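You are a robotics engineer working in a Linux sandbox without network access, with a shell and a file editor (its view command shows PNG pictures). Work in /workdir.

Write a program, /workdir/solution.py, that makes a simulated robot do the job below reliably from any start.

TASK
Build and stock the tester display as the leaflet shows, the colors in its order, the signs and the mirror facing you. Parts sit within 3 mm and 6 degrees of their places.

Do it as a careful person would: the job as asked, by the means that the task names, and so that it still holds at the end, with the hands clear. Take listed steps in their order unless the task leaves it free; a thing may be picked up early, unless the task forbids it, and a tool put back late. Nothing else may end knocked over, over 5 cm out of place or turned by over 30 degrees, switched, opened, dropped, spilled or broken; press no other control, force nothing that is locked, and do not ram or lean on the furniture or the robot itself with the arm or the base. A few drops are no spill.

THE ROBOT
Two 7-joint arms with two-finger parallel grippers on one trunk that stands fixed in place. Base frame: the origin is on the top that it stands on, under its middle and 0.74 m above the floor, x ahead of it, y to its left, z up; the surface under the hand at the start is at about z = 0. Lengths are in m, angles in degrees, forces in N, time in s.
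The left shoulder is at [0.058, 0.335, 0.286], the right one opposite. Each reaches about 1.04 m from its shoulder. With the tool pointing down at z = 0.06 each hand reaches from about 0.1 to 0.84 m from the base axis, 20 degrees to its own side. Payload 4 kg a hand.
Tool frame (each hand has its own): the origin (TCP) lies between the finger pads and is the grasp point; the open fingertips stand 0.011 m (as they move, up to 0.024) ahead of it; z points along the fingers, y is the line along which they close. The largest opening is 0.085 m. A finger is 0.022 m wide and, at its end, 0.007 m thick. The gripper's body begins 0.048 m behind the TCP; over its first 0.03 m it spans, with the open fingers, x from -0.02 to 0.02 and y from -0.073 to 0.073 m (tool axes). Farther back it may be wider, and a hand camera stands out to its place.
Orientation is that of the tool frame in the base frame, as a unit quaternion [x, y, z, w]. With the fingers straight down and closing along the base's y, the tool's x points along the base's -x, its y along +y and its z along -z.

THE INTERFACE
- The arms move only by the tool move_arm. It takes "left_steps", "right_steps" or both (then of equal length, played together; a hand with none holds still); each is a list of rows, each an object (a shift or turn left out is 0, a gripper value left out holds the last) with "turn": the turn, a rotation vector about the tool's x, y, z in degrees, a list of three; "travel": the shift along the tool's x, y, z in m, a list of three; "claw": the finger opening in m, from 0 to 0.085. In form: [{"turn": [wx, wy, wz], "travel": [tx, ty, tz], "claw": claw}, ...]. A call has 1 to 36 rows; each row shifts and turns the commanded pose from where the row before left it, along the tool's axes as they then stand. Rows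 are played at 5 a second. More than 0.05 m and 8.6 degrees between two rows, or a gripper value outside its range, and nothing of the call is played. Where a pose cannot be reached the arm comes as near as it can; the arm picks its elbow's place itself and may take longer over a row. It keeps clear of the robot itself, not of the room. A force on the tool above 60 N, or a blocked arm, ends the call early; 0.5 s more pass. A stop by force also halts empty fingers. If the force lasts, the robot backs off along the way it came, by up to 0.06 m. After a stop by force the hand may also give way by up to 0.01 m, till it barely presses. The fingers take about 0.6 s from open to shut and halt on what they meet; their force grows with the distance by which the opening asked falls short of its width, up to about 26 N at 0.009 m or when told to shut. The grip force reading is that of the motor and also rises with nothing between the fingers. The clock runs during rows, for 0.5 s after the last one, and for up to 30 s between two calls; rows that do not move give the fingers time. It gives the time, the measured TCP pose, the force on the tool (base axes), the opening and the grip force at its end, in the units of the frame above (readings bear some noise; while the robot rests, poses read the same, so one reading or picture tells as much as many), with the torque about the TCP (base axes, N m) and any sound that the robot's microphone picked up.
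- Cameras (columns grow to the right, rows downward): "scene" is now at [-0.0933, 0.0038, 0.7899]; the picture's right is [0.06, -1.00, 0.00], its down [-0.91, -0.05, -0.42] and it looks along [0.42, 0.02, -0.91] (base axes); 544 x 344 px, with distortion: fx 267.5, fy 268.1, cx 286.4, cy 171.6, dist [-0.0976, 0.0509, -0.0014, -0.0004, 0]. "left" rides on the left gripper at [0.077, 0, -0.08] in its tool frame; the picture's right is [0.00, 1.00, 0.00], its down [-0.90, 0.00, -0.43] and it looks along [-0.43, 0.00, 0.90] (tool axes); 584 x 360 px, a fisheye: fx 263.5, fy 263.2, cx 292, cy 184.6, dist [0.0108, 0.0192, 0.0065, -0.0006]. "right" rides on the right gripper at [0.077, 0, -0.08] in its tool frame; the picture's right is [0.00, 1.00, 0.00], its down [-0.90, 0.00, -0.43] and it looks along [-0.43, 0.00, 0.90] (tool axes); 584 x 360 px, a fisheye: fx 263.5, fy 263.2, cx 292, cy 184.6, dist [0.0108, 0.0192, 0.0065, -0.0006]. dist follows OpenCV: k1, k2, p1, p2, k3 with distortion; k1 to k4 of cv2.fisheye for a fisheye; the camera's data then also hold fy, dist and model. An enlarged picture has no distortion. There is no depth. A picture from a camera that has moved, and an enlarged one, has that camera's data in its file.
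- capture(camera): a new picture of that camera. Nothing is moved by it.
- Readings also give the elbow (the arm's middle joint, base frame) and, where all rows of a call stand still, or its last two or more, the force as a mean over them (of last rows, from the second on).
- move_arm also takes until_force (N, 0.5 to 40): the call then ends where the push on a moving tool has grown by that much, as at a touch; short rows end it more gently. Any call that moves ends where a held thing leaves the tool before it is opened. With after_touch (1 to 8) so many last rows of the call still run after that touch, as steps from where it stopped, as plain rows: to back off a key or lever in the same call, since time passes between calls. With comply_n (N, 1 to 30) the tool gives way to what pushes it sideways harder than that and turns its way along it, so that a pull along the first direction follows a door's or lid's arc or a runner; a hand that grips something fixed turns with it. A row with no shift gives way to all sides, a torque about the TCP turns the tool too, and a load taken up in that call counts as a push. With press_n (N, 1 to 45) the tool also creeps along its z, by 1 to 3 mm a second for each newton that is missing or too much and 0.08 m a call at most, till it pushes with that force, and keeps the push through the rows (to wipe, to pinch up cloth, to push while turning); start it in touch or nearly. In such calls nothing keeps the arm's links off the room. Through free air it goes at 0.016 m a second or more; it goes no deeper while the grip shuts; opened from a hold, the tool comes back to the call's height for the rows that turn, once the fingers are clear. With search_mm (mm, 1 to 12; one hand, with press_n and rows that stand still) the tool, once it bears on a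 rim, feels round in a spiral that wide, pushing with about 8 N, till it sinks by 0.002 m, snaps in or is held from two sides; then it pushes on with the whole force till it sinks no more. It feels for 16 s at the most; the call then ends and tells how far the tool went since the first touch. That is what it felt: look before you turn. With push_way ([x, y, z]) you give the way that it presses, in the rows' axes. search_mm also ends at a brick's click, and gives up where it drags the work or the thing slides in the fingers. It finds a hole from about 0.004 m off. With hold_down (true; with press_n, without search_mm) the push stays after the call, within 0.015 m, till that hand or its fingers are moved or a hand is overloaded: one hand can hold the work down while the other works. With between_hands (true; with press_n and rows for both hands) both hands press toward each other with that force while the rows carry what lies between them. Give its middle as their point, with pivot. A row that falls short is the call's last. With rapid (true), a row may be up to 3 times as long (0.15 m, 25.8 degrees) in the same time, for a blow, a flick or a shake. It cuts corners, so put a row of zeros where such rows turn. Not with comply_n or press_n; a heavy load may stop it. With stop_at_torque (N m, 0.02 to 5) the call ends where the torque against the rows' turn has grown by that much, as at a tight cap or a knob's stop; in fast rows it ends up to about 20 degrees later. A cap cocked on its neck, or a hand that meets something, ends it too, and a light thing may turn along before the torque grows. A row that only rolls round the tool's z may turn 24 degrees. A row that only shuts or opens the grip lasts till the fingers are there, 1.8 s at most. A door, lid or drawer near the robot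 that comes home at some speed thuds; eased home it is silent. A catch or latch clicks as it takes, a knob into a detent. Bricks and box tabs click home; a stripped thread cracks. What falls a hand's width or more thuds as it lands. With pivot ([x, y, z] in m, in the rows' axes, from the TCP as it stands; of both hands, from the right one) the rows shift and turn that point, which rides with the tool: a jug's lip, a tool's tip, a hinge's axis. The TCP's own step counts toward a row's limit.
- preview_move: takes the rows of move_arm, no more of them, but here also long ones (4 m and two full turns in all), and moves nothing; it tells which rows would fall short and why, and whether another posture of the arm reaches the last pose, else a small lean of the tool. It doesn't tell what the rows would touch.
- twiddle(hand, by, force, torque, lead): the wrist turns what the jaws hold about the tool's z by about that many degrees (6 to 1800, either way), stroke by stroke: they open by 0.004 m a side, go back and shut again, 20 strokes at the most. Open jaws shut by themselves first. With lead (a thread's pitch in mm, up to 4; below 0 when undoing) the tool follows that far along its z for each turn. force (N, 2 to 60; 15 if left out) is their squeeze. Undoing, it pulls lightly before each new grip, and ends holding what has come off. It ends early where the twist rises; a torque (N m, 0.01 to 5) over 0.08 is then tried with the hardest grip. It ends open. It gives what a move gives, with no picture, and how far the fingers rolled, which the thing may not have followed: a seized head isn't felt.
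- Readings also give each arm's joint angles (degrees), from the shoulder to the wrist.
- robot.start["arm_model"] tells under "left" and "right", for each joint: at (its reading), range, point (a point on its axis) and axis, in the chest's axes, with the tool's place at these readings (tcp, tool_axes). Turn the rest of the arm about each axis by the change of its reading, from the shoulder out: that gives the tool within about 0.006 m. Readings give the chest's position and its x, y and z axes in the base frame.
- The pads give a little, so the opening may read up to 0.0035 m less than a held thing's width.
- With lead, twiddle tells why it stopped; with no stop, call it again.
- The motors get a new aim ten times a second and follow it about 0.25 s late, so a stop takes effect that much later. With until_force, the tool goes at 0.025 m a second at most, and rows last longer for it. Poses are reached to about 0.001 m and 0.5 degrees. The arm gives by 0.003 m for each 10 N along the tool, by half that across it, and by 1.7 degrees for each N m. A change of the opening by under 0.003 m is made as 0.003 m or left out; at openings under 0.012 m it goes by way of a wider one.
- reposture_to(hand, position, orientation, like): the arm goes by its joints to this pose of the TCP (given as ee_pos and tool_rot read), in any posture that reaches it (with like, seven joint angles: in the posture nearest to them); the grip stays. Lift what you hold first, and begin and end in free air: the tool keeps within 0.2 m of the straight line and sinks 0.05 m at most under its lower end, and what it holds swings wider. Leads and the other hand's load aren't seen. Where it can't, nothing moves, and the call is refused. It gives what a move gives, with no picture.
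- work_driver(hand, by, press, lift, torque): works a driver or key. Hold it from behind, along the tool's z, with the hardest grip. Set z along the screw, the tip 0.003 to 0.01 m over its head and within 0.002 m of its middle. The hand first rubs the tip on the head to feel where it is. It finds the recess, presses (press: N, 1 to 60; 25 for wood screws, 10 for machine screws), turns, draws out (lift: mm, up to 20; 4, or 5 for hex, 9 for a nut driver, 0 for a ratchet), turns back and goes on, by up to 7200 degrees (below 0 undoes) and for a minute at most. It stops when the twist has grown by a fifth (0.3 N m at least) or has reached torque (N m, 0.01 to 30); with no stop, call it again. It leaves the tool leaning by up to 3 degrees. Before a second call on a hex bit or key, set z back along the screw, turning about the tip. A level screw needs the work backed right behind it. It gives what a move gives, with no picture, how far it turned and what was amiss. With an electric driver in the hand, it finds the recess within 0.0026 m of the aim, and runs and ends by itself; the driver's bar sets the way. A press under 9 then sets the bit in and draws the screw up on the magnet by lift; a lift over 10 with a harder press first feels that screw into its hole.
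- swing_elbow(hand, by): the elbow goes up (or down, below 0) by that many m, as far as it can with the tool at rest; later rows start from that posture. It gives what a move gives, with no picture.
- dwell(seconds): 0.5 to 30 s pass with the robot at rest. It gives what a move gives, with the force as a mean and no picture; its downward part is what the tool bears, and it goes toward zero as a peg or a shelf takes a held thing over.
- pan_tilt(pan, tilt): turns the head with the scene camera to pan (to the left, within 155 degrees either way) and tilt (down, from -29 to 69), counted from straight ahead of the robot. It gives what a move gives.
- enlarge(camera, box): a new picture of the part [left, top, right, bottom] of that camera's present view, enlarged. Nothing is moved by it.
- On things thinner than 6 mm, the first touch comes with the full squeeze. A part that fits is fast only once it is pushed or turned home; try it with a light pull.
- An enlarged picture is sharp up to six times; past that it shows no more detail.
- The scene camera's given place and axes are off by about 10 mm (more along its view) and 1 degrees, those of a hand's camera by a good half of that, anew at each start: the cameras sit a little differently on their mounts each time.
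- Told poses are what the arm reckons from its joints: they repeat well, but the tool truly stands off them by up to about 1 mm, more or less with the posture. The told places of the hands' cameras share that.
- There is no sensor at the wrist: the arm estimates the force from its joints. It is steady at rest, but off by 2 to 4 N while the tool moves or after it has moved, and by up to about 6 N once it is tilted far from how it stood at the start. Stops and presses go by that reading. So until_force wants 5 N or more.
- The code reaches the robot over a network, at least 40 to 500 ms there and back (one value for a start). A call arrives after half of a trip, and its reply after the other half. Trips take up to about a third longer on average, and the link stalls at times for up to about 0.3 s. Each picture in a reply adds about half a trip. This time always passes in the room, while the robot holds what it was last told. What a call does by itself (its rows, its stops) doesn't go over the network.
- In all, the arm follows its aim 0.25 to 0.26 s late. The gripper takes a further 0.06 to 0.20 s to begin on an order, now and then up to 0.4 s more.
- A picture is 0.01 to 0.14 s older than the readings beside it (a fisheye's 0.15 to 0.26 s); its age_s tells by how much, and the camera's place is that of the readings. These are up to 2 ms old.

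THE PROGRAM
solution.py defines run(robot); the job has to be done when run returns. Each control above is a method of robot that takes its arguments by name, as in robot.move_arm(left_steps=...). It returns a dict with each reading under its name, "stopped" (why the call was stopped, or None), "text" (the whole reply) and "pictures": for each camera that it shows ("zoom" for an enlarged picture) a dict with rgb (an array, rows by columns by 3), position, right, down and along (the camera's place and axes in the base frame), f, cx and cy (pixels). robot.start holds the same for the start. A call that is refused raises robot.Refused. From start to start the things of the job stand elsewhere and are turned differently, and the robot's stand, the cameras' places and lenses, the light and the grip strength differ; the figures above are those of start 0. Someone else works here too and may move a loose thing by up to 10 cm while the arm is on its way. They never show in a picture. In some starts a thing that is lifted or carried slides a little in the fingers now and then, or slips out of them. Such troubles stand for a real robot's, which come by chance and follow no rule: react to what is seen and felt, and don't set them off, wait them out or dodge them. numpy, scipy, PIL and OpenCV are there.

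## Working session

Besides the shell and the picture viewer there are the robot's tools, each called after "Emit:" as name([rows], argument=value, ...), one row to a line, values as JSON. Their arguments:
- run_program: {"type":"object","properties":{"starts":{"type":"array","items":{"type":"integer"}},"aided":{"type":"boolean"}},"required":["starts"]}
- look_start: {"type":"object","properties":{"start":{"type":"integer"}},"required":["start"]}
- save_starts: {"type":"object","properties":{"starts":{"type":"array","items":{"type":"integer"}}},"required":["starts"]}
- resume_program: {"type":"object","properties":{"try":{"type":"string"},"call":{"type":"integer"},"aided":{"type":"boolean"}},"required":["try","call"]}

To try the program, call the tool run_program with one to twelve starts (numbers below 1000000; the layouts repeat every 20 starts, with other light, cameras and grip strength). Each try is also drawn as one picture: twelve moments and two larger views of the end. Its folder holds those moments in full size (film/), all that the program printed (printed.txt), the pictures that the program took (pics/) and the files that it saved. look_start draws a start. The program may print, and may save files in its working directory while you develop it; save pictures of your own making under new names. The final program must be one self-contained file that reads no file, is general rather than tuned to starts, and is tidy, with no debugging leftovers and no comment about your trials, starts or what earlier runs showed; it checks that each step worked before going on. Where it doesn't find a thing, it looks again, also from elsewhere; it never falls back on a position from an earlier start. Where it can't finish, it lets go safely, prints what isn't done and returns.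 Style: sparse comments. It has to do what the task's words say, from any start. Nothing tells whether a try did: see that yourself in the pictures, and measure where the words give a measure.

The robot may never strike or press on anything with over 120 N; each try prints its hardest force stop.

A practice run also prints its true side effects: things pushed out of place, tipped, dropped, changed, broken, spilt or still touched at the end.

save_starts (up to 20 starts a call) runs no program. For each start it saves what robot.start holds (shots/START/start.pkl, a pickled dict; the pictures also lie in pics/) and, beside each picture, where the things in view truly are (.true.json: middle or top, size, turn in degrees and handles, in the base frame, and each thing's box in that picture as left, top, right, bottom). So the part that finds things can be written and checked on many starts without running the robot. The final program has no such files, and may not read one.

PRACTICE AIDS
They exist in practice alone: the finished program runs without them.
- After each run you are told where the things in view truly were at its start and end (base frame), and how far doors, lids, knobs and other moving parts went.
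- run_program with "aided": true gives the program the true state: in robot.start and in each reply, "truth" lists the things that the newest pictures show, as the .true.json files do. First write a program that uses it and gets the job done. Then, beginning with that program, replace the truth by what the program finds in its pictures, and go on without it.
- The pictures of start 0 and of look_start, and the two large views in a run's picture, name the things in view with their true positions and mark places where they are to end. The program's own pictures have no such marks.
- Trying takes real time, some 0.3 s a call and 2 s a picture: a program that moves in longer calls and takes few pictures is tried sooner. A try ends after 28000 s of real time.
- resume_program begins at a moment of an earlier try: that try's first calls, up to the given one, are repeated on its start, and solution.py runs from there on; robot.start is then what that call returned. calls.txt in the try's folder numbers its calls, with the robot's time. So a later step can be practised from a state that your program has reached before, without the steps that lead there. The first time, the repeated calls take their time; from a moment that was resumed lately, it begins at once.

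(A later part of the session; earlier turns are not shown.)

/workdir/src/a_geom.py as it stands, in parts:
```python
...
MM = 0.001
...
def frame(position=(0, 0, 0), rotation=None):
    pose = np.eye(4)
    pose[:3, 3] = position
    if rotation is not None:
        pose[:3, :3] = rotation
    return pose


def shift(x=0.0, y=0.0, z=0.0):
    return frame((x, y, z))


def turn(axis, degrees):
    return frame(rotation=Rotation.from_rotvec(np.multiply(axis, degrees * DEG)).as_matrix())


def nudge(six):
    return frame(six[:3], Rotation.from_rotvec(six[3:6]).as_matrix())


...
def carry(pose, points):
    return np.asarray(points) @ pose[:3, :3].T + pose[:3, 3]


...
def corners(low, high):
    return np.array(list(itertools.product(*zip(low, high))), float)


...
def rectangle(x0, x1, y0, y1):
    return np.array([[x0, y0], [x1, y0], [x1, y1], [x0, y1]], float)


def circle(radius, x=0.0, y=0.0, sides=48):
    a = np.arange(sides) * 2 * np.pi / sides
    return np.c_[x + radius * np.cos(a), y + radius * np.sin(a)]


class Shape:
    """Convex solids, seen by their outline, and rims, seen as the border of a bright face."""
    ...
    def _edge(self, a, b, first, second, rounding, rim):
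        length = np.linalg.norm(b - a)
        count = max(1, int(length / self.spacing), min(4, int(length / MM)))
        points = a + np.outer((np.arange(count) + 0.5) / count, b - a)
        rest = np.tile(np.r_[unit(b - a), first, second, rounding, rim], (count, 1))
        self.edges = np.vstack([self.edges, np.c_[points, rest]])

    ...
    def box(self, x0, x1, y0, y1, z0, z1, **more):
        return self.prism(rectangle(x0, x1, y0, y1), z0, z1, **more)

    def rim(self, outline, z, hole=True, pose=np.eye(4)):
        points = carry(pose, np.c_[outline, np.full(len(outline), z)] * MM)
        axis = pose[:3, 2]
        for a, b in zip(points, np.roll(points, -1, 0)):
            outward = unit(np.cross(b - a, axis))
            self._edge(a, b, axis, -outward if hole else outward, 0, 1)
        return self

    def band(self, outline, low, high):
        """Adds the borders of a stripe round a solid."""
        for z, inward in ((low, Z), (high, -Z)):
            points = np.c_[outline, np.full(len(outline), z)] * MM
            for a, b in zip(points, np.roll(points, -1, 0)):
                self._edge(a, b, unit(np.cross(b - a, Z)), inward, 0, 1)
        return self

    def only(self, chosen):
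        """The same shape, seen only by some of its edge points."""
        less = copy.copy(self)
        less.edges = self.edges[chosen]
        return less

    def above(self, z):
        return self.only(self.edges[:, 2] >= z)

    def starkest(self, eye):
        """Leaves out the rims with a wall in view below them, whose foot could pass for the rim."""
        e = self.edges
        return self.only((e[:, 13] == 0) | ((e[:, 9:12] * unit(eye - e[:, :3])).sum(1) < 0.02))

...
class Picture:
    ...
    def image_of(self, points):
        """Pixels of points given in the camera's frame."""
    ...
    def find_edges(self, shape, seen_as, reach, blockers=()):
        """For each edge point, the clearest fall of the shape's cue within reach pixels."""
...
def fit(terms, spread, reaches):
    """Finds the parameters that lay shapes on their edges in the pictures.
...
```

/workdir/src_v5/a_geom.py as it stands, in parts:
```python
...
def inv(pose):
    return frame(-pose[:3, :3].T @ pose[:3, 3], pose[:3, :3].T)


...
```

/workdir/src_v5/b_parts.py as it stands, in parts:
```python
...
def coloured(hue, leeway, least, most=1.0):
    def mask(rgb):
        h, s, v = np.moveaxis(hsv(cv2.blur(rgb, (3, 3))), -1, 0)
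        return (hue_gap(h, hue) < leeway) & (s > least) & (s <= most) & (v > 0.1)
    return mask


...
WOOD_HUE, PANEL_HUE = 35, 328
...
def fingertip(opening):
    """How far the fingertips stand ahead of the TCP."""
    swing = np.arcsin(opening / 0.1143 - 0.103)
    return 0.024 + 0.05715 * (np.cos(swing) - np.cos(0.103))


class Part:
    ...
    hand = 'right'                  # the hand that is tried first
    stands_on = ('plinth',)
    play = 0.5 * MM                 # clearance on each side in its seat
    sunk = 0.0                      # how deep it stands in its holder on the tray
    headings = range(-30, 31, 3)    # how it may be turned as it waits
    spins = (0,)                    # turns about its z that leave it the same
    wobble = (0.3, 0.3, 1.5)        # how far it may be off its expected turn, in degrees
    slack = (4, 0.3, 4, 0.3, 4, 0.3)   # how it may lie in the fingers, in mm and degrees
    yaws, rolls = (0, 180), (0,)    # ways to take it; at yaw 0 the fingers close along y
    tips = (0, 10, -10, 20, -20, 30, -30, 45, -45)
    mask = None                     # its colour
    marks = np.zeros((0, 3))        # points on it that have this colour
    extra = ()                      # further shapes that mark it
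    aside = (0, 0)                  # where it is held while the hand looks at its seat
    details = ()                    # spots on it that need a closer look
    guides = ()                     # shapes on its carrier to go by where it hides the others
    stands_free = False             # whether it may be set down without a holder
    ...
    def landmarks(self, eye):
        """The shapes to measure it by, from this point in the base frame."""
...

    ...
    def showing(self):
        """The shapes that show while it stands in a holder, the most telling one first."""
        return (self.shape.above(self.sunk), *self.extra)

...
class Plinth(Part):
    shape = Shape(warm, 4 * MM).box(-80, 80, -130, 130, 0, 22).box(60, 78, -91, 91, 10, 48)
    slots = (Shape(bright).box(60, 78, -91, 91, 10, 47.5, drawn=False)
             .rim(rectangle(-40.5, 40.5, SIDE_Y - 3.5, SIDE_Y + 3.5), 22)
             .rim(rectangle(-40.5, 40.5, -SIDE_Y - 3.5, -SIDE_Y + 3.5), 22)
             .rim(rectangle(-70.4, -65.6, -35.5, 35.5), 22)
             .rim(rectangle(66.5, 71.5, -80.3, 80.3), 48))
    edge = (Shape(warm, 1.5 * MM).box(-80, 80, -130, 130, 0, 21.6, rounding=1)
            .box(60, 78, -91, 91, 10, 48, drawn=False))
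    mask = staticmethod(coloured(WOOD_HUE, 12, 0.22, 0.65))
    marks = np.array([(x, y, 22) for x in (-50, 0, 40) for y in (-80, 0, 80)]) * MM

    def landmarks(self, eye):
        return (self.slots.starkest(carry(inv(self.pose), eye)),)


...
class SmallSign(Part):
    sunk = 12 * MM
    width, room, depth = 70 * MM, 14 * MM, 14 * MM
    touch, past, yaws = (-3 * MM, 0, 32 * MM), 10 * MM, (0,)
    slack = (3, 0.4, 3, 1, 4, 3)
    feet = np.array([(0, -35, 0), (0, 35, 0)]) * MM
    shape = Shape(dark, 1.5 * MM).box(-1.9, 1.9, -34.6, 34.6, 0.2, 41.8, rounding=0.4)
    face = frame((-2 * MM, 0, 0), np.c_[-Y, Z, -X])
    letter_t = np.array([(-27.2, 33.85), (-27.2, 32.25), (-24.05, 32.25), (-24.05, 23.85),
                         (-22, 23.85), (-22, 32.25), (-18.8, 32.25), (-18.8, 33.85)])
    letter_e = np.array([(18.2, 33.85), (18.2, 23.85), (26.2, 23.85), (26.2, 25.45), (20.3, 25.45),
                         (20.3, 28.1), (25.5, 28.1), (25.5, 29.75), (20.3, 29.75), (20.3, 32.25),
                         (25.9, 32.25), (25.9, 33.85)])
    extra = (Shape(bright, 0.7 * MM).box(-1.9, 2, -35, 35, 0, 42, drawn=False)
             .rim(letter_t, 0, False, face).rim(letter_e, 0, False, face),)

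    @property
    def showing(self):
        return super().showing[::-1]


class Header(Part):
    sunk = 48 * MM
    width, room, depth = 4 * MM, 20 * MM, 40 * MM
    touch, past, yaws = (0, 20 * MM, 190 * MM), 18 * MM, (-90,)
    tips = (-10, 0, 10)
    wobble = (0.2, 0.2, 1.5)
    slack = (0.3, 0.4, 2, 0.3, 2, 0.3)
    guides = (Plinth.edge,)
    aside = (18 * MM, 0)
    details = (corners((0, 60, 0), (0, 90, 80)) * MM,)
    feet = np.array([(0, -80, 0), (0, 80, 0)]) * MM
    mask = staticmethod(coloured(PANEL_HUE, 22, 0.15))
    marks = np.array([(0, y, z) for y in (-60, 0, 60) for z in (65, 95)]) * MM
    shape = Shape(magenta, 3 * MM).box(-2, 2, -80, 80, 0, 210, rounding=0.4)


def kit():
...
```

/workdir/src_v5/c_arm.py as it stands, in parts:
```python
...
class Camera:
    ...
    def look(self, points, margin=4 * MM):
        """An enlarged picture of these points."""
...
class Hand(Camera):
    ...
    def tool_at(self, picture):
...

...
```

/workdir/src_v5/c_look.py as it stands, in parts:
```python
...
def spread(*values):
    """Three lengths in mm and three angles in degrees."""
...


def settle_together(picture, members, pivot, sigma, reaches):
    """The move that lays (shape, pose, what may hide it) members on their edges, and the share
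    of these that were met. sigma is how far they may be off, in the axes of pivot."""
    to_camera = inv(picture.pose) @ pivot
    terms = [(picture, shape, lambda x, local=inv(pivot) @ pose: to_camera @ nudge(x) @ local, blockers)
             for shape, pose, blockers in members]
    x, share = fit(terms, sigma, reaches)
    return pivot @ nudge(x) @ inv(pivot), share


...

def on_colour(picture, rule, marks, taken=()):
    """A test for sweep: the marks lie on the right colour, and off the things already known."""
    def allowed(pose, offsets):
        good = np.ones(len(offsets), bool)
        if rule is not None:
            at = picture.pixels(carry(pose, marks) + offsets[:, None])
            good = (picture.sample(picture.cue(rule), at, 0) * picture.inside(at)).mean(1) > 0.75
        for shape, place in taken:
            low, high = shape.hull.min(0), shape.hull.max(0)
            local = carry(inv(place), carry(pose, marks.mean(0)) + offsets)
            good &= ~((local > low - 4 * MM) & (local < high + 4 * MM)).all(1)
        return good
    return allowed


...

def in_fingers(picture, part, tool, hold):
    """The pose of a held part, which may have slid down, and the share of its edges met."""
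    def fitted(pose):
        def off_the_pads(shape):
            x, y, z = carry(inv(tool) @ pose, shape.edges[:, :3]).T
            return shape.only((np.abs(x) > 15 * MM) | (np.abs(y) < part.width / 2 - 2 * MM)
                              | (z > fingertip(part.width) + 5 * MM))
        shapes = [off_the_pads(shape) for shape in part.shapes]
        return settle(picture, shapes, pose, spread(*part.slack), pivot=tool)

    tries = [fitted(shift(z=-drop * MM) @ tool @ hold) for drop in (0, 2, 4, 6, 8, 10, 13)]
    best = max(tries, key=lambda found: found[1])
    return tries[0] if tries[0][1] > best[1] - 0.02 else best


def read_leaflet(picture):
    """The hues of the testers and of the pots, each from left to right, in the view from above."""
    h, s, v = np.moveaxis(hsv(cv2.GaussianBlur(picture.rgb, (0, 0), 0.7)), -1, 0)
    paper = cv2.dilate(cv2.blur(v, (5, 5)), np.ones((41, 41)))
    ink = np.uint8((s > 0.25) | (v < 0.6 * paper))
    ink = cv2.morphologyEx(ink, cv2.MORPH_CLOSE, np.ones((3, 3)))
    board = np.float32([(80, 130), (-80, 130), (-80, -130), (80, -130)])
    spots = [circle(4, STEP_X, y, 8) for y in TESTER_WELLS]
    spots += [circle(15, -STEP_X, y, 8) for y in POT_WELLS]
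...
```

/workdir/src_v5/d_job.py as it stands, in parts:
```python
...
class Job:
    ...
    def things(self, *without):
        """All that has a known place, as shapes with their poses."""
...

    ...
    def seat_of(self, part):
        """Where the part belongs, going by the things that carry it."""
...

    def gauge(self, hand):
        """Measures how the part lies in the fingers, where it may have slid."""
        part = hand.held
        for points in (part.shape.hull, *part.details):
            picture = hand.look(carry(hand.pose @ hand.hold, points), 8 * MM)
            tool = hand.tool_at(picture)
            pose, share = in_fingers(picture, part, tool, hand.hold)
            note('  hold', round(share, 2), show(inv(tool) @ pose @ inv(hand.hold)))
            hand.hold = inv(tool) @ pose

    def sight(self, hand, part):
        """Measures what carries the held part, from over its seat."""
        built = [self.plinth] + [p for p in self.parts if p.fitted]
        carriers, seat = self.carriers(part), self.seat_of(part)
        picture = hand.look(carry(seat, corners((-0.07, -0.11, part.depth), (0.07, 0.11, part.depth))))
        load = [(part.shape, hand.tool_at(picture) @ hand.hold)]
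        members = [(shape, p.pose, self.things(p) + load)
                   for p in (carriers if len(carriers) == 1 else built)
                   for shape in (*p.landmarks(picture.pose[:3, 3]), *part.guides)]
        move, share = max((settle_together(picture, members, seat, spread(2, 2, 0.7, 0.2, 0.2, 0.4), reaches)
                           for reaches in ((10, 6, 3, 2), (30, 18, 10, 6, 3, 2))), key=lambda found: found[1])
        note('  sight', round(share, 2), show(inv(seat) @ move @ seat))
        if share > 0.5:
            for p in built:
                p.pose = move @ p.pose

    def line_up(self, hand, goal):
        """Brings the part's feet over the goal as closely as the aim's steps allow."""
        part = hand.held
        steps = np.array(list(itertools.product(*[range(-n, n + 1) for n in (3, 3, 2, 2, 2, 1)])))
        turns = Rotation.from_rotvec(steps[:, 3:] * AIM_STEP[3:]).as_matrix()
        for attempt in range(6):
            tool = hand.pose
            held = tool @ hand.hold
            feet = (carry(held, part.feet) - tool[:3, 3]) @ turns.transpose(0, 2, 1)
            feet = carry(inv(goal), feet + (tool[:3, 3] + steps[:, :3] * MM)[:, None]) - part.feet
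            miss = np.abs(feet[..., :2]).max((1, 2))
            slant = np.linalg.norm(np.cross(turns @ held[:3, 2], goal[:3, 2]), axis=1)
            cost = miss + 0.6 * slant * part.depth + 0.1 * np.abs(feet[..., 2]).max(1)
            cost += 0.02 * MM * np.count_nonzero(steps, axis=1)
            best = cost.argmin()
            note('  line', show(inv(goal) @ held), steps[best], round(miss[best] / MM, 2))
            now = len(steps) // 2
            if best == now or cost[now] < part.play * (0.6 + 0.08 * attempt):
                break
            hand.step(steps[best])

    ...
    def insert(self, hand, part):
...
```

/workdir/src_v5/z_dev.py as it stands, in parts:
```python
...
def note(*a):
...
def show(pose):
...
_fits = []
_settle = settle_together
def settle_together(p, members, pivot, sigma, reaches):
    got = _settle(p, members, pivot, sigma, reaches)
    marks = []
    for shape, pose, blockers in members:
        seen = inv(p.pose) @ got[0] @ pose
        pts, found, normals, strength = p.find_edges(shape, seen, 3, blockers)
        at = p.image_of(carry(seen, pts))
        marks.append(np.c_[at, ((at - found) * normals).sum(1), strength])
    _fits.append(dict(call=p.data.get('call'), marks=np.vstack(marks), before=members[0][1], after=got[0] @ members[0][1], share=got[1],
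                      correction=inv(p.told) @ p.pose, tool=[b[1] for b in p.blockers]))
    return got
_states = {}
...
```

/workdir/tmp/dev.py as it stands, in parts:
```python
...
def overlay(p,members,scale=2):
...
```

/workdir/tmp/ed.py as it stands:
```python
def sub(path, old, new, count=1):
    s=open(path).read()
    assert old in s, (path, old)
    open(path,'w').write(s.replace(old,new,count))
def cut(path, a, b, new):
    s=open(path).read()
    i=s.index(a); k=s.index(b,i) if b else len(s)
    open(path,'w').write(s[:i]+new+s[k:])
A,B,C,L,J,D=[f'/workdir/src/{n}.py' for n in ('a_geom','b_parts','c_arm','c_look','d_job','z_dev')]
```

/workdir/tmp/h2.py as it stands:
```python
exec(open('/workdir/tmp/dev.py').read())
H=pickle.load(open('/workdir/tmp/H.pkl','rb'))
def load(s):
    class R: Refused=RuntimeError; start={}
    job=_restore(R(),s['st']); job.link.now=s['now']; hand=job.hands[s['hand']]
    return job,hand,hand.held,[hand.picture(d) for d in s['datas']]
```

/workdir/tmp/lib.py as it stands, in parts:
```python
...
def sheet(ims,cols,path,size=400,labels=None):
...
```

View /workdir/tmp/a.png

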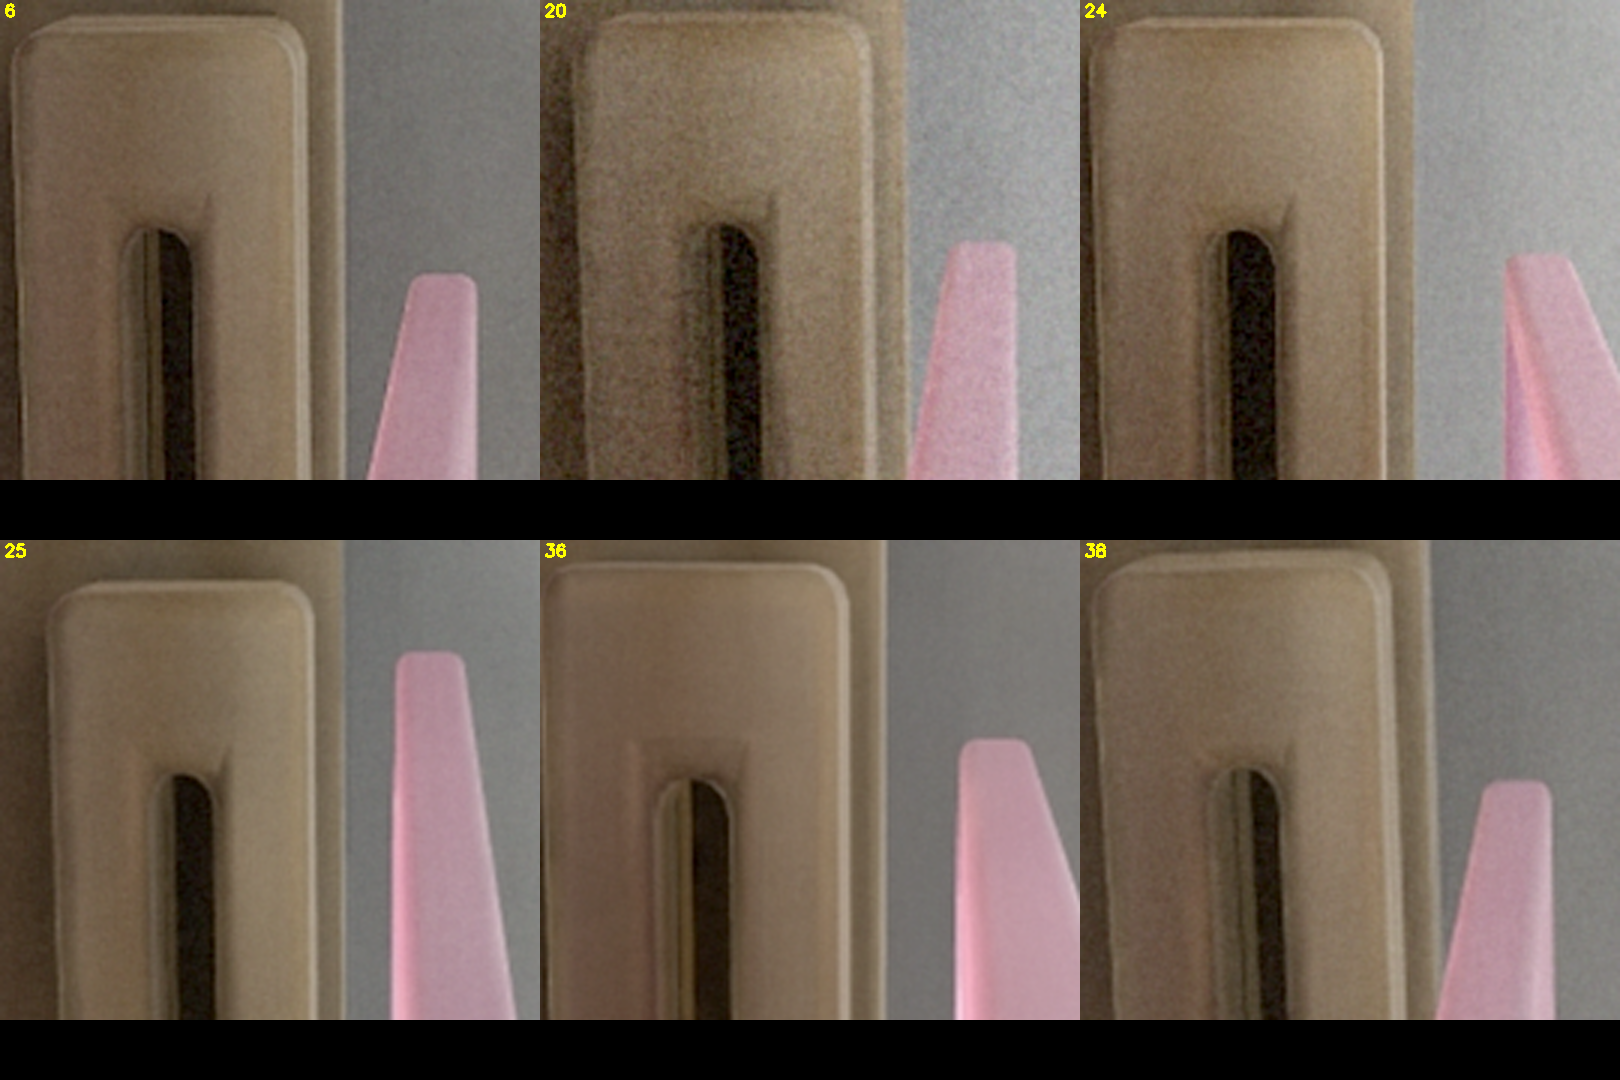

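```bash
cd /workdir && python - <<'E'
import sys; sys.path.insert(0,'tmp')
from ed import *
cut(L,"def settle_together","def on_colour",'''def settle_together(pictures, members, pivot, sigma, reaches):
    """The move that lays (shape, pose, what may hide it) members on their edges, and the share
    of these that were met. sigma is how far they may be off, in the axes of pivot."""
    def posed(picture, pose):
        to_camera, local = inv(picture.pose) @ pivot, inv(pivot) @ pose
        return lambda x: to_camera @ nudge(x) @ local
    x, share = fit([(picture, shape, posed(picture, pose), blockers)
                    for picture in pictures for shape, pose, blockers in members], sigma, reaches)
    return pivot @ nudge(x) @ inv(pivot), share


def settle(picture, shapes, pose, sigma, blockers=(), reaches=(12, 6, 3, 2)):
    """Refines one thing's pose."""
    move, share = settle_together([picture], [(shape, pose, blockers) for shape in shapes],
                                  frame(pose[:3, 3]), sigma, reaches)
    return move @ pose, share


''')
cut(L,"def in_fingers","def read_leaflet",'''def in_fingers(pictures, part, tool, hold):
    """The pose of a held part, which may have slid or swung, and the share of its edges met."""
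    def fitted(pose):
        def off_the_pads(shape):
            x, y, z = carry(inv(tool) @ pose, shape.edges[:, :3]).T
            return shape.only((np.abs(x) > 15 * MM) | (np.abs(y) < part.width / 2 - 2 * MM)
                              | (z > fingertip(part.width) + 5 * MM))
        move, share = settle_together(pictures, [(off_the_pads(shape), pose, ()) for shape in part.shapes],
                                      tool, spread(*part.slack), (12, 6, 3, 2))
        return move @ pose, share

    tries = [fitted(shift(z=-slide * MM) @ tool @ turn(Y, swing) @ hold)
             for slide, swing in itertools.product(part.slides, part.swings)]
    best = max(tries, key=lambda found: found[1])
    return tries[0] if tries[0][1] > best[1] - 0.02 else best


''')
sub(B,"    yaws, rolls = (0, 180), (0,) ","    slides, swings = (0, 2, 4, 6, 8, 10, 13), (0,)   # where to start the search for that\n    yaws, rolls = (0, 180), (0,) ")
sub(D,"""def settle_together(p, members, pivot, sigma, reaches):
    got = _settle(p, members, pivot, sigma, reaches)
    marks = []
    for shape, pose, blockers in members:
        seen = inv(p.pose) @ got[0] @ pose
        pts, found, normals, strength = p.find_edges(shape, seen, 3, blockers)
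        at = p.image_of(carry(seen, pts))
        marks.append(np.c_[at, ((at - found) * normals).sum(1), strength])
    _fits.append(dict(call=p.data.get('call'), marks=np.vstack(marks), before=members[0][1], after=got[0] @ members[0][1], share=got[1],
                      correction=inv(p.told) @ p.pose, tool=[b[1] for b in p.blockers]))
    return got""","""def settle_together(ps, members, pivot, sigma, reaches):
    got = _settle(ps, members, pivot, sigma, reaches)
    for p in ps:
        old = [f for f in _fits[-3:] if f['call'] == p.data.get('call')]
        if old and old[-1]['share'] >= got[1]: continue
        marks = []
        for shape, pose, blockers in members:
            seen = inv(p.pose) @ got[0] @ pose
            pts, found, normals, strength = p.find_edges(shape, seen, 3, blockers)
            at = p.image_of(carry(seen, pts))
            marks.append(np.c_[at, ((at - found) * normals).sum(1), strength])
        _fits[-3:] = [f for f in _fits[-3:] if f['call'] != p.data.get('call')]
        _fits.append(dict(call=p.data.get('call'), marks=np.vstack(marks), before=members[0][1], after=got[0] @ members[0][1], share=got[1],
                          correction=inv(p.told) @ p.pose, tool=[b[1] for b in p.blockers]))
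    return got""")
cut(J,"    def gauge(self, hand):","    def line_up",'''    def gauge(self, hand):
        """Measures how the part lies in the fingers, where it may have slid."""
        part = hand.held
        pictures = [hand.look(carry(hand.pose @ hand.hold, points), 8 * MM)
                    for points in (part.shape.hull, *part.details)]
        tool = hand.tool_at(pictures[0])
        pose, share = in_fingers(pictures, part, tool, hand.hold)
        note('  hold', round(share, 2), show(inv(tool) @ pose @ inv(hand.hold)))
        hand.hold = inv(tool) @ pose

    def sight(self, hand, part):
        """Measures what carries the held part, from over its seat."""
        built = [self.plinth] + [p for p in self.parts if p.fitted]
        carriers, seat = self.carriers(part), self.seat_of(part)
        pictures = [hand.look(carry(seat @ shift(z=part.depth), points))
                    for points in (corners((-0.07, -0.11, 0), (0.07, 0.11, 0)), *part.details)]
        load = [(part.shape, hand.tool_at(pictures[0]) @ hand.hold)]
        members = [(shape, p.pose, self.things(p) + load)
                   for p in (carriers if len(carriers) == 1 else built)
                   for shape in (*p.landmarks(pictures[0].pose[:3, 3]), *part.guides)]
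        move, share = max((settle_together(pictures, members, seat, spread(2, 2, 0.7, 0.2, 0.2, 0.4), reaches)
                           for reaches in ((10, 6, 3, 2), (30, 18, 10, 6, 3, 2))), key=lambda found: found[1])
        note('  sight', round(share, 2), show(inv(seat) @ move @ seat))
        if share > 0.5:
            for p in built:
                p.pose = move @ p.pose

''')
E
cat > tmp/h6.py <<'E'
exec(open('/workdir/tmp/h2.py').read())
ims=[]; rows=[]
arc=Shape(bright,.3*MM).rim(circle(2.4,69,78.1,16),46); arc=arc.only(arc.edges[:,1]>79.8*MM)
for s in H:
    if s['name']!='header sign' or s['run'][9:] in('29','30'): continue
    job,hand,part,ps=load(s); pl=job.plinth; seat=job.seat_of(part)
    pose=s['fits'][1]['after']
    tr=shift(*s['plinth'][:2])@part.seat
    bl=job.things(pl)+[(part.shape,pose)]
    stark=Plinth.slots.starkest(carry(inv(pl.pose),ps[0].pose[:3,3]))
    def f(p,shapes,reaches=(10,6,3,2),start=np.eye(4),sg=spread(2,2,.7,.2,.2,.4)):
        m,sh=settle_together(p,[(a,start@pl.pose,bl) for a in shapes],start@seat,sg,reaches)
        return m@start,sh
    res=[f(ps[2:],[stark,Plinth.edge])]
    res.append(f(ps[1:2],[arc],(14,8,4,2),res[0][0],spread(.01,2,.01,.01,.01,.01)))
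    r=[np.r_[sh,show(inv(tr)@m@seat)[[0,1,2,5]]] for m,sh in res]
    rows.append(np.r_[np.concatenate(r),r[1][2]-r[0][2]])
    print(s['run'][9:].rjust(3),show(inv(tr)@seat)[:2],rows[-1])
    if s['run'][9:] in('36','20','24'): ims+=[overlay(ps[2],[(a,res[0][0]@pl.pose,bl) for a in (stark,Plinth.edge)]),overlay(ps[1],[(a,res[1][0]@pl.pose,bl) for a in (stark,Plinth.edge,arc)])]
rows=np.array(rows); print(rows.mean(0)); print(rows.std(0))
sheet([i[:700,200:800] for i in ims],6,'/workdir/tmp/a.png',330)
cv2.imwrite('/workdir/tmp/a.png',np.vstack([np.hstack([i[:600,300:800] for i in ims[k::2]]) for k in (0,1)])[...,::-1])
E
python tmp/h6.py
```

```text
 11 [ 0.02 -0.48] [ 0.96 -0.37  0.05 -1.3  -0.17  0.2  -0.37  0.22 -1.3  -0.17  0.17]
 12 [-1.03  0.71] [ 0.97 -0.51  1.07 -1.28 -0.31  0.3  -0.51  0.95 -1.28 -0.31 -0.12]
 15 [-1.05  0.16] [ 0.93  0.17 -0.14 -0.57 -0.02  0.23  0.17 -0.01 -0.57 -0.02  0.13]
  2 [-0.05 -0.89] [ 0.92 -0.6  -0.95  0.51 -0.16  0.33 -0.6  -0.18  0.51 -0.16  0.76]
  3 [-1.16  0.51] [ 0.96 -0.72 -0.1  -0.51 -0.07  0.23 -0.72  0.34 -0.51 -0.07  0.44]
  6 [ 0.87 -0.41] [ 0.95  0.24 -0.39  0.29 -0.03  0.23  0.24 -0.38  0.29 -0.03  0.01]
  7 [0.43 1.92] [0.95 1.09 1.07 0.28 0.01 0.27 1.09 1.37 0.28 0.01 0.3 ]
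  8 [-0.17 -1.31] [ 0.96 -0.51 -0.57 -0.7  -0.16  0.27 -0.51 -0.65 -0.7  -0.16 -0.08]
 20 [-0.4   0.04] [ 0.94  0.12  0.27  0.76 -0.32  0.27  0.12  0.45  0.76 -0.32  0.19]
 24 [-0.25  0.07] [ 0.97 -0.54  0.13 -0.66 -0.19  0.3  -0.54 -0.07 -0.66 -0.19 -0.2 ]
 25 [ 0.61 -0.34] [ 0.99  1.13 -0.42 -0.18 -0.34  0.27  1.13 -0.3  -0.18 -0.34  0.11]
 33 [1.56 0.49] [ 0.96  0.14 -0.69 -0.61  0.15  0.23  0.14 -0.18 -0.62  0.15  0.51]
 34 [-0.49  0.72] [ 0.49  0.94  0.68 -1.11  1.14  0.33  0.94  0.28 -1.11  1.14 -0.4 ]
 35 [ 0.67 -0.48] [ 0.98  0.74 -0.44  1.28 -0.24  0.27  0.75 -0.1   1.28 -0.24  0.34]
 36 [ 0.82 -0.01] [ 0.98  0.03 -1.24 -0.16 -0.47  0.2   0.03 -0.62 -0.16 -0.47  0.62]
 37 [-0.37 -0.03] [ 0.98 -0.77 -0.26 -0.47 -0.16  0.3  -0.77 -0.49 -0.47 -0.16 -0.23]
 38 [-1.07 -0.68] [ 0.93 -1.63 -1.81 -0.19 -0.27  0.23 -1.62 -0.56 -0.19 -0.27  1.25]
 39 [0.98 0.52] [ 0.96  0.8  -0.12 -0.16 -0.21  0.17  0.8  -0.14 -0.16 -0.21 -0.02]
[ 0.93 -0.01 -0.21 -0.26 -0.1   0.26 -0.01 -0.   -0.27 -0.1   0.21]
[0.11 0.73 0.71 0.67 0.33 0.04 0.73 0.52 0.67 0.33 0.39]
```

View /workdir/tmp/a.png

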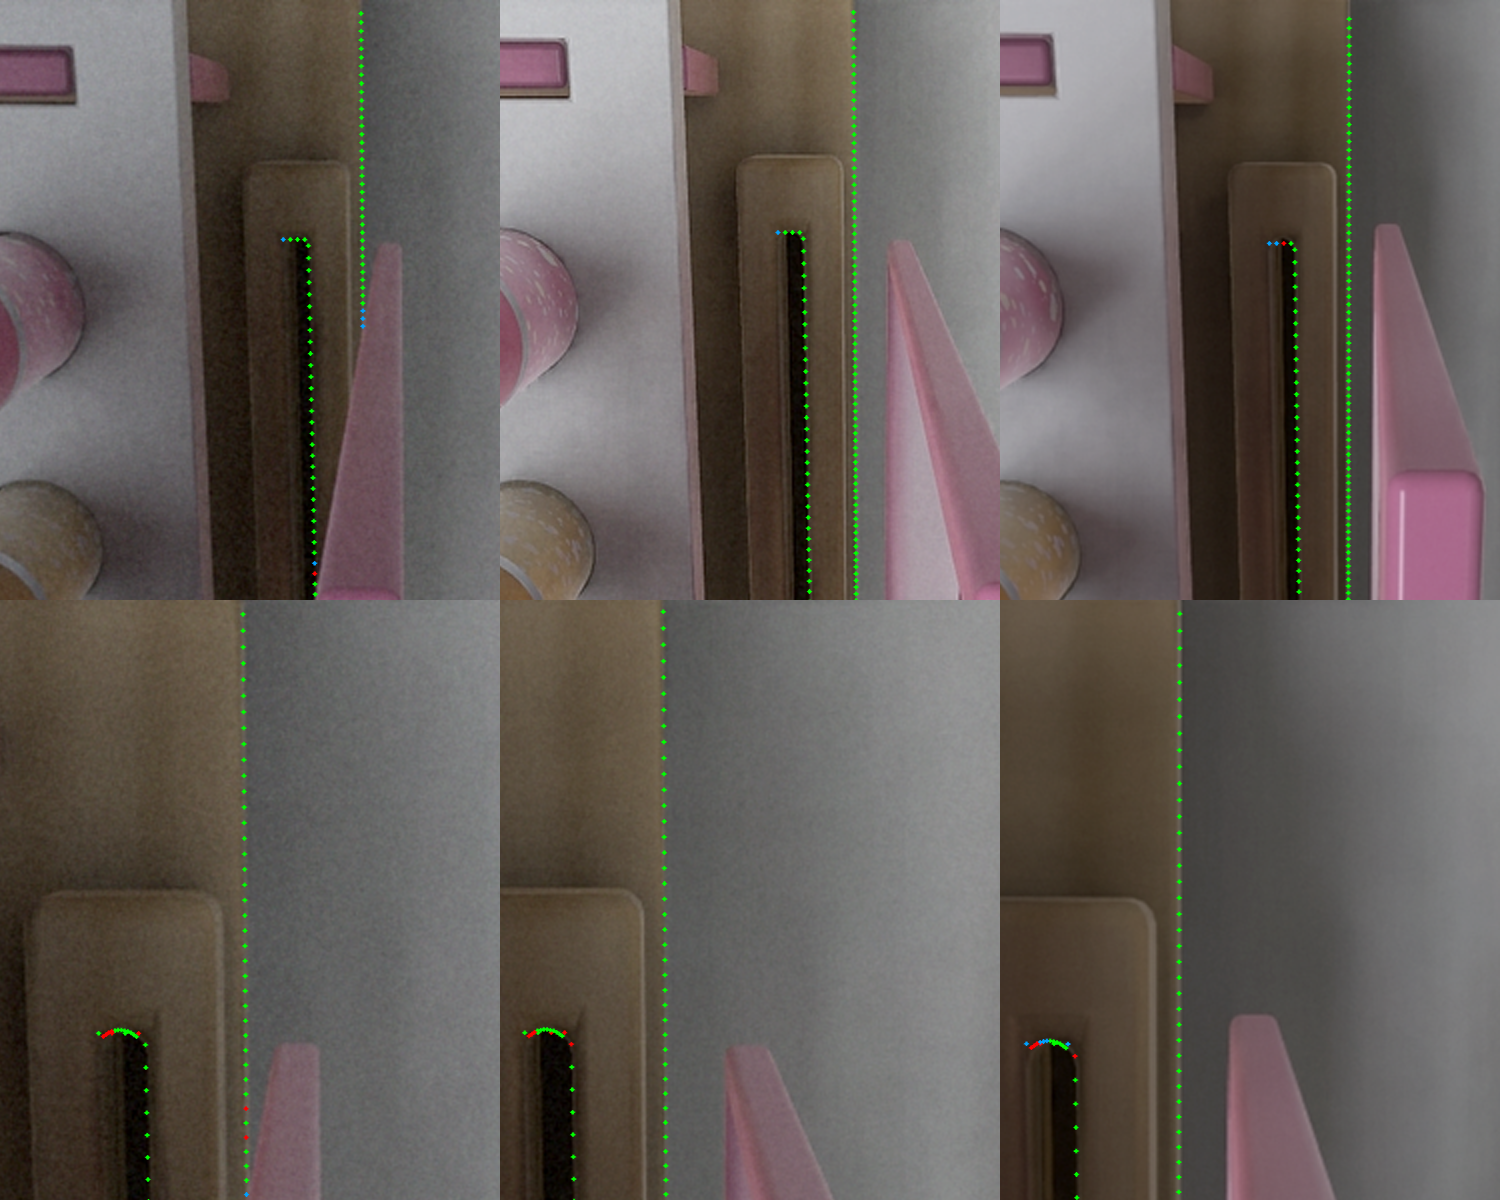

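```bash
cd /workdir && python - <<'E'
import sys; sys.path.insert(0,'tmp')
from ed import *
sub(A,"""    def starkest(self, eye):""","""    def along(self, axis):
        return self.only(np.abs(self.edges[:, 3:6] @ axis) > 0.99)

    def starkest(self, eye):""")
sub(B,"""        return (self.shape.above(self.sunk), *self.extra)""","""        return tuple(shape.above(self.sunk) for shape in self.shapes)""")
sub(B,"""    mask = staticmethod(coloured(WOOD_HUE""","""    slot_ends = (Shape(bright, 0.25 * MM).rim(rectangle(-69.8, -66.2, -35.5, 35.5), 22).along(X),
                 Shape(bright).rim(circle(2.4, 69, 78.1, 96), 46).only(slice(10, 32)))
    mask = staticmethod(coloured(WOOD_HUE""")
sub(B,"""    guides = (Plinth.edge,)
""","""    slides, swings = (0, 7), (0, *np.arange(-6, 6.1, 0.8))
    guides = (Plinth.edge, Plinth.slot_ends[1])
""")
sub(B,"""    shape = Shape(magenta, 3 * MM).box(-2, 2, -80, 80, 0, 210, rounding=0.4)
""","""    shape = Shape(magenta, 3 * MM).box(-2, 2, -80, 80, 0, 210, rounding=0.4)
    extra = (Shape(magenta, 0.08 * MM).box(-1.2, 1.2, 70, 80, 0, 10).along(X).only(slice(60, 90)),)
""")
sub(B,"""    slack = (3, 0.4, 3, 1, 4, 3)
""","""    slack = (3, 0.4, 3, 1, 4, 3)
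    swings = (0, -3.5, 3.5)
    guides = (Plinth.edge, Plinth.slot_ends[0])
    details = (corners((-8, -38, -14), (8, 38, 0)) * MM,)
""")
E
cat > tmp/h7.py <<'E'
exec(open('/workdir/tmp/h2.py').read())
import time
print(Header.extra[0].edges[[0,-1]]/MM, Plinth.slot_ends[1].edges[[0,-1],:3]/MM)
ims=[]; rows=[]
for s in H:
    if s['name']!='header sign' or s['run'][9:] in('29','30'): continue
    job,hand,part,ps=load(s); tool=hand.tool_at(ps[0])
    out=[]; t0=time.time()
    for sl,sw in ((0,0),(-7,0),(0,3.1),(-12,-2.3)):
        pose,share=in_fingers(ps[:2],part,tool,inv(tool)@shift(z=-sl*MM)@tool@turn(Y,sw)@hand.hold)
        if not out: p0=pose
        out.append(np.r_[share,(carry(pose,(0,.08,0))-carry(p0,(0,.08,0)))[1:]/MM,show(inv(p0)@pose)[3]])
    t=s['truth']; e=(carry(p0,part.middle)-t['centre'])/MM
    rows.append(np.r_[e])
    print(s['run'][9:].rjust(3),e,t['tilt'],round(show(p0)[3],2),'old',(carry(p0,(0,.08,0))-carry(s['fits'][1]['after'],(0,.08,0)))/MM,out[0][0].round(2),*out[1:],round((time.time()-t0)/4,1))
    if s['run'][9:] in('36','20','25'): ims+=[overlay(p,[(a,p0,()) for a in part.shapes]) for p in ps[:2]]
rows=np.array(rows); print(rows.mean(0)); print(rows.std(0))
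cv2.imwrite('/workdir/tmp/a.png',np.vstack([np.hstack([i[k*300:800+k*368,400:900] for i in ims[k::2]]) for k in (0,1)])[...,::-1])
E
python tmp/h7.py
```

```text
[[    0.99    80.       0.   -1000.       0.       0.       0.    1000.      -0.      -0.      -0.   -1000.       0.       0.  ]
 [    0.99    80.      10.   -1000.       0.       0.       0.    1000.      -0.       0.       0.    1000.       0.       0.  ]] [[70.85 79.62 46.  ]
 [67.87 80.22 46.  ]]
 11 [ 0.11  0.28 -4.31] 0 0.09 old [0.   0.04 0.29] 1.0 [ 1.    0.1   2.25 -0.09] [ 1.   -0.   -0.04  0.  ] [ 1.    0.13  2.94 -0.08] 0.8
 12 [ 0.3   1.68 -2.9 ] 1 -0.58 old [ 0.   -0.1  -0.93] 1.0 [ 1.  0.  0. -0.] [1.   0.01 0.07 0.01] [1.   0.31 3.54 0.06] 0.9
 15 [ 0.22 -0.13 -1.43] 0 -0.11 old [-0.01 -0.02 -0.17] 1.0 [ 1. -0. -0.  0.] [1.   0.   0.03 0.  ] [0.99 0.15 2.86 0.05] 0.9
  2 [-0.53 -0.97  1.43] 0 0.11 old [-0.    0.03  0.35] 0.99 [ 0.98  0.14  2.47 -0.07] [ 0.99 -0.   -0.03  0.  ] [ 0.98  0.07  1.27 -0.02] 0.8
  3 [-0.4   0.17 -2.47] 0 0.17 old [-0.02 -0.04 -0.48] 1.0 [ 0.99  0.18  2.5  -0.03] [ 1.   -0.   -0.02  0.  ] [1.   0.1  1.38 0.01] 0.8
  6 [ 0.38 -2.05 -5.47] 1 -0.01 old [-0.02 -0.1  -0.8 ] 1.0 [ 1. -0. -0.  0.] [ 1.   -0.   -0.02  0.  ] [ 1.    0.23  2.53 -0.13] 0.8
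  7 [ 0.91  0.94 -1.87] 0 -0.02 old [-0.   -0.06 -0.63] 0.99 [ 0.99 -0.03 -0.34 -0.06] [0.99 0.01 0.07 0.  ] [0.97 0.24 3.53 0.06] 0.9
  8 [-0.32 -0.92 -1.52] 0 0.12 old [-0.01  0.03  0.04] 1.0 [1.   0.14 2.75 0.05] [1.   0.   0.01 0.  ] [1.   0.08 1.68 0.04] 0.9
 20 [ 0.53  0.8  -0.7 ] 0 0.19 old [-0.25 -0.87 13.47] 0.96 [0.97 0.26 3.86 0.  ] [ 0.96  0.   -0.    0.  ] [ 1.    0.24  3.61 -0.12] 0.9
 24 [ 0.18 -0.06 -0.61] 0 0.18 old [-0.33  0.82 13.06] 1.0 [ 1.    0.12  1.88 -0.08] [ 1.   -0.   -0.03  0.  ] [ 0.99  0.15  2.41 -0.04] 0.9
 25 [  2.11   0.78 -21.  ] 3 2.15 old [ 0.84 -6.12 11.27] 0.79 [0.8  0.27 7.   0.15] [0.79 0.   0.03 0.  ] [0.8  0.19 5.07 0.16] 0.9
 33 [ 0.44 -0.55 -0.77] 0 -0.05 old [-0.01  0.22 13.46] 0.93 [ 0.94 -0.01 -0.14 -0.01] [0.93 0.   0.06 0.  ] [0.94 0.14 2.72 0.04] 0.9
 34 [-0.13  0.54 -1.14] 0 -0.06 old [ 0.02  0.04 13.16] 1.0 [1.   0.24 3.43 0.08] [1.   0.   0.04 0.  ] [1.   0.16 2.29 0.06] 0.9
 35 [ 0.47 -0.09  0.63] 0 0.01 old [-0.38  0.95 13.37] 0.98 [ 0.98  0.22  3.04 -0.02] [ 0.98 -0.   -0.01  0.  ] [ 0.98  0.16  2.16 -0.03] 0.9
 36 [ 0.05 -0.43 -0.35] 0 0.51 old [-1.33  3.54 12.28] 0.77 [ 0.77  0.    0.07 -0.01] [ 0.77 -0.    0.   -0.  ] [0.74 0.23 6.66 0.26] 0.9
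 37 [-0.45 -0.4  -0.57] 0 -0.12 old [ 0.05 -0.01 12.79] 1.0 [ 1.   -0.02 -0.28 -0.07] [ 1.   -0.   -0.01  0.  ] [0.97 0.29 4.   0.09] 0.9
 38 [-0.46 -0.46 -0.28] 0 0.03 old [ 0.26  1.16 13.84] 0.99 [ 1.    0.19  2.04 -0.03] [ 0.99 -0.   -0.02  0.  ] [1.   0.09 1.05 0.01] 0.8
 39 [ 0.57 -0.43  0.58] 2 1.74 old [-0.13  0.03 12.34] 0.99 [ 1.   -0.   -0.16 -0.01] [0.99 0.   0.   0.  ] [0.93 0.02 3.81 0.07] 0.8
[ 0.22 -0.07 -2.38]
[0.61 0.83 4.81]
```

```bash
cd /workdir && python - <<'E'
import sys; sys.path.insert(0,'tmp')
from ed import *
sub(A,"""    def along(self, axis):
        return self.only(np.abs(self.edges[:, 3:6] @ axis) > 0.99)

""","")
sub(A,"""    def band(self, outline, low, high):""","""    def line(self, a, b, face, outward):
        \"\"\"Adds one stretch of a face's border.\"\"\"
        self._edge(np.multiply(a, MM), np.multiply(b, MM), face, outward, 0, 1)
        return self

    def band(self, outline, low, high):""")
sub(B,"""    slot_ends = (Shape(bright, 0.25 * MM).rim(rectangle(-69.8, -66.2, -35.5, 35.5), 22).along(X),
                 Shape(bright).rim(circle(2.4, 69, 78.1, 96), 46).only(slice(10, 32)))
""","""    slot_ends = (Shape(bright, 0.25 * MM).line((-69.8, 35.5, 22), (-66.2, 35.5, 22), Z, -Y)
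                 .line((-69.8, -35.5, 22), (-66.2, -35.5, 22), Z, Y))
    throat = Shape(bright).rim(circle(2.4, 69, 78.1, 96), 46).only(slice(10, 28))
""")
sub(B,"Plinth.slot_ends[1]","Plinth.throat")
sub(B,"Plinth.slot_ends[0]","Plinth.slot_ends")
sub(B,"""    extra = (Shape(magenta, 0.08 * MM).box(-1.2, 1.2, 70, 80, 0, 10).along(X).only(slice(60, 90)),)
""","""    extra = (Shape(magenta, 0.1 * MM).line((-1.2, 80, 0), (1.2, 80, 0), Z, Y),)
""")
E
cat > tmp/h8.py <<'E'
exec(open('/workdir/tmp/h2.py').read())
Header.swings=(0,); Header.slides=(0,4,8,13)
for rounding in (.4,.8):
 Header.shape=Shape(magenta, 3 * MM).box(-2, 2, -80, 80, 0, 210, rounding=rounding)
 for sz in (2,6):
  Header.slack=(.3,.4,sz,.3,2,.3)
  rows=[]
  for s in H:
    if s['name']!='header sign' or s['run'][9:] in('29','30','25','36'): continue
    job,hand,part,ps=load(s); tool=hand.tool_at(ps[0]); out=[]
    for sl in (0,-7):
        hold=inv(tool)@shift(z=-sl*MM)@tool@hand.hold
        pose,share=in_fingers(ps[:2],part,tool,hold)
        out+=[share,(carry(pose,part.middle)-s['truth']['centre'])[2]/MM]
    rows.append(out)
  rows=np.array(rows); print(rounding,sz,rows.mean(0),rows.std(0)); print('   ',rows[:,1],'\n   ',rows[:,3])
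E
python tmp/h8.py
```

```text
0.4 2 [ 0.99 -1.34  0.99  0.14] [0.02 1.73 0.02 2.49]
    [-4.31 -2.9  -1.43  1.43 -2.47 -5.46 -1.86 -1.52 -0.7  -0.61 -0.77 -1.14  0.63 -0.56 -0.28  0.58] 
    [-1.94 -1.04  0.12  4.    0.07 -4.42 -2.61  1.17  3.15  1.38 -1.66  2.18  3.7  -3.87  1.8   0.19]
0.4 6 [ 0.99 -1.45  0.99 -0.83] [0.02 1.9  0.02 1.97]
    [-4.97 -3.3  -1.43  1.55 -2.61 -5.7  -2.25 -1.54 -0.41  0.59 -0.8  -0.93  0.72 -1.41 -0.16 -0.54] 
    [-4.79 -2.42 -0.86  2.11 -2.27 -5.41 -0.26 -1.28  0.17  0.89  0.15 -0.34  1.3  -0.44  0.17 -0.02]
0.8 2 [ 0.99 -1.07  0.99 -0.28] [0.02 2.   0.02 2.58]
    [-5.13 -2.36 -0.7   1.65 -2.54 -5.76 -1.28 -0.8  -1.06 -0.45  0.18 -0.47  0.14 -0.25 -0.16  1.88] 
    [-2.49 -0.39 -1.19  4.37 -4.56 -6.19 -2.21  2.18  0.35  1.56 -0.24  0.94  1.31 -1.17  2.14  1.1 ]
0.8 6 [ 0.99 -0.96  0.99 -0.52] [0.02 2.22 0.02 2.34]
    [-5.57 -2.32 -0.2   2.19 -2.65 -6.35 -0.02 -0.58 -1.03  0.61  0.77  0.29  0.06 -1.43  0.21  0.59] 
    [-5.37 -1.46  0.42  2.88 -2.26 -5.86  1.37 -0.27 -0.46  0.99  1.49  0.79  0.51 -2.45  0.62  0.73]
```

```bash
cd /workdir && sed -i 's/for rounding in (.4,.8):/for rounding in (.4,):/; s/for sz in (2,6):/for sz in (.4,1,2):/; s/Header.slack=(.3,.4,sz,.3,2,.3)/Header.slack=(.3,sz,5,.3,2,.3)/' tmp/h8.py && python tmp/h8.py && sed -i 's/^print(Header.extra.*//' tmp/h7.py && sed -i 's/slack = (0.3, 0.4, 2, 0.3, 2, 0.3)/slack = (0.3, 1, 5, 0.3, 2, 0.3)/' src/b_parts.py && python tmp/h7.py | grep -E "^ (36|25|20)"
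```

```text
0.4 0.4 [ 0.99 -1.43  0.99 -0.59] [0.02 1.77 0.02 1.84]
    [-4.32 -3.27 -1.49  1.48 -2.55 -5.51 -2.29 -1.54 -0.4   0.15 -0.81 -0.97  0.69 -1.3  -0.16 -0.59] 
    [-3.94 -2.01 -0.63  2.18 -2.09 -5.11  0.17 -1.15  0.46  0.54  0.29 -0.13  1.47  0.18  0.24  0.07]
0.4 1 [ 0.99 -1.46  0.99 -0.7 ] [0.02 1.91 0.02 1.98]
    [-5.05 -3.26 -1.42  1.57 -2.75 -5.67 -2.25 -1.54 -0.55  0.42 -0.79 -0.97  0.84 -1.25 -0.23 -0.47] 
    [-4.64 -2.01 -0.61  2.32 -2.27 -5.25 -1.26 -1.16  0.26  0.9   0.31 -0.18  1.67  0.27  0.22  0.2 ]
0.4 2 [ 0.99 -1.44  0.99 -0.67] [0.02 2.02 0.02 2.09]
    [-5.16 -3.25 -1.43  2.1  -2.89 -5.86 -2.25 -1.54 -0.65  0.63 -0.85 -0.97  0.46 -1.24  0.22 -0.35] 
    [-4.76 -1.99 -0.62  2.88 -2.38 -5.41 -1.27 -1.16  0.15  1.16  0.3  -0.19  1.35  0.29  0.73  0.25]
 20 [ 0.53  0.81 -0.5 ] 0 0.19 old [-0.25 -0.86 13.67] 0.97 [ 0.97  0.06  0.83 -0.01] [ 0.97  0.   -0.01  0.  ] [ 0.99  0.19  2.76 -0.12] 0.8
 25 [  2.05   0.82 -18.88] 3 2.17 old [ 0.81 -6.04 13.43] 0.79 [0.8  0.21 5.57 0.13] [ 0.79 -0.   -0.02  0.  ] [ 0.8   0.61 15.89  0.45] 0.8
 36 [ 0.08 -0.54 -2.6 ] 0 0.53 old [-1.3   3.47 10.06] 0.76 [ 0.77  0.05  1.48 -0.  ] [ 0.77 -0.07 -2.04  0.05] [0.88 0.05 1.31 0.12] 0.8
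```

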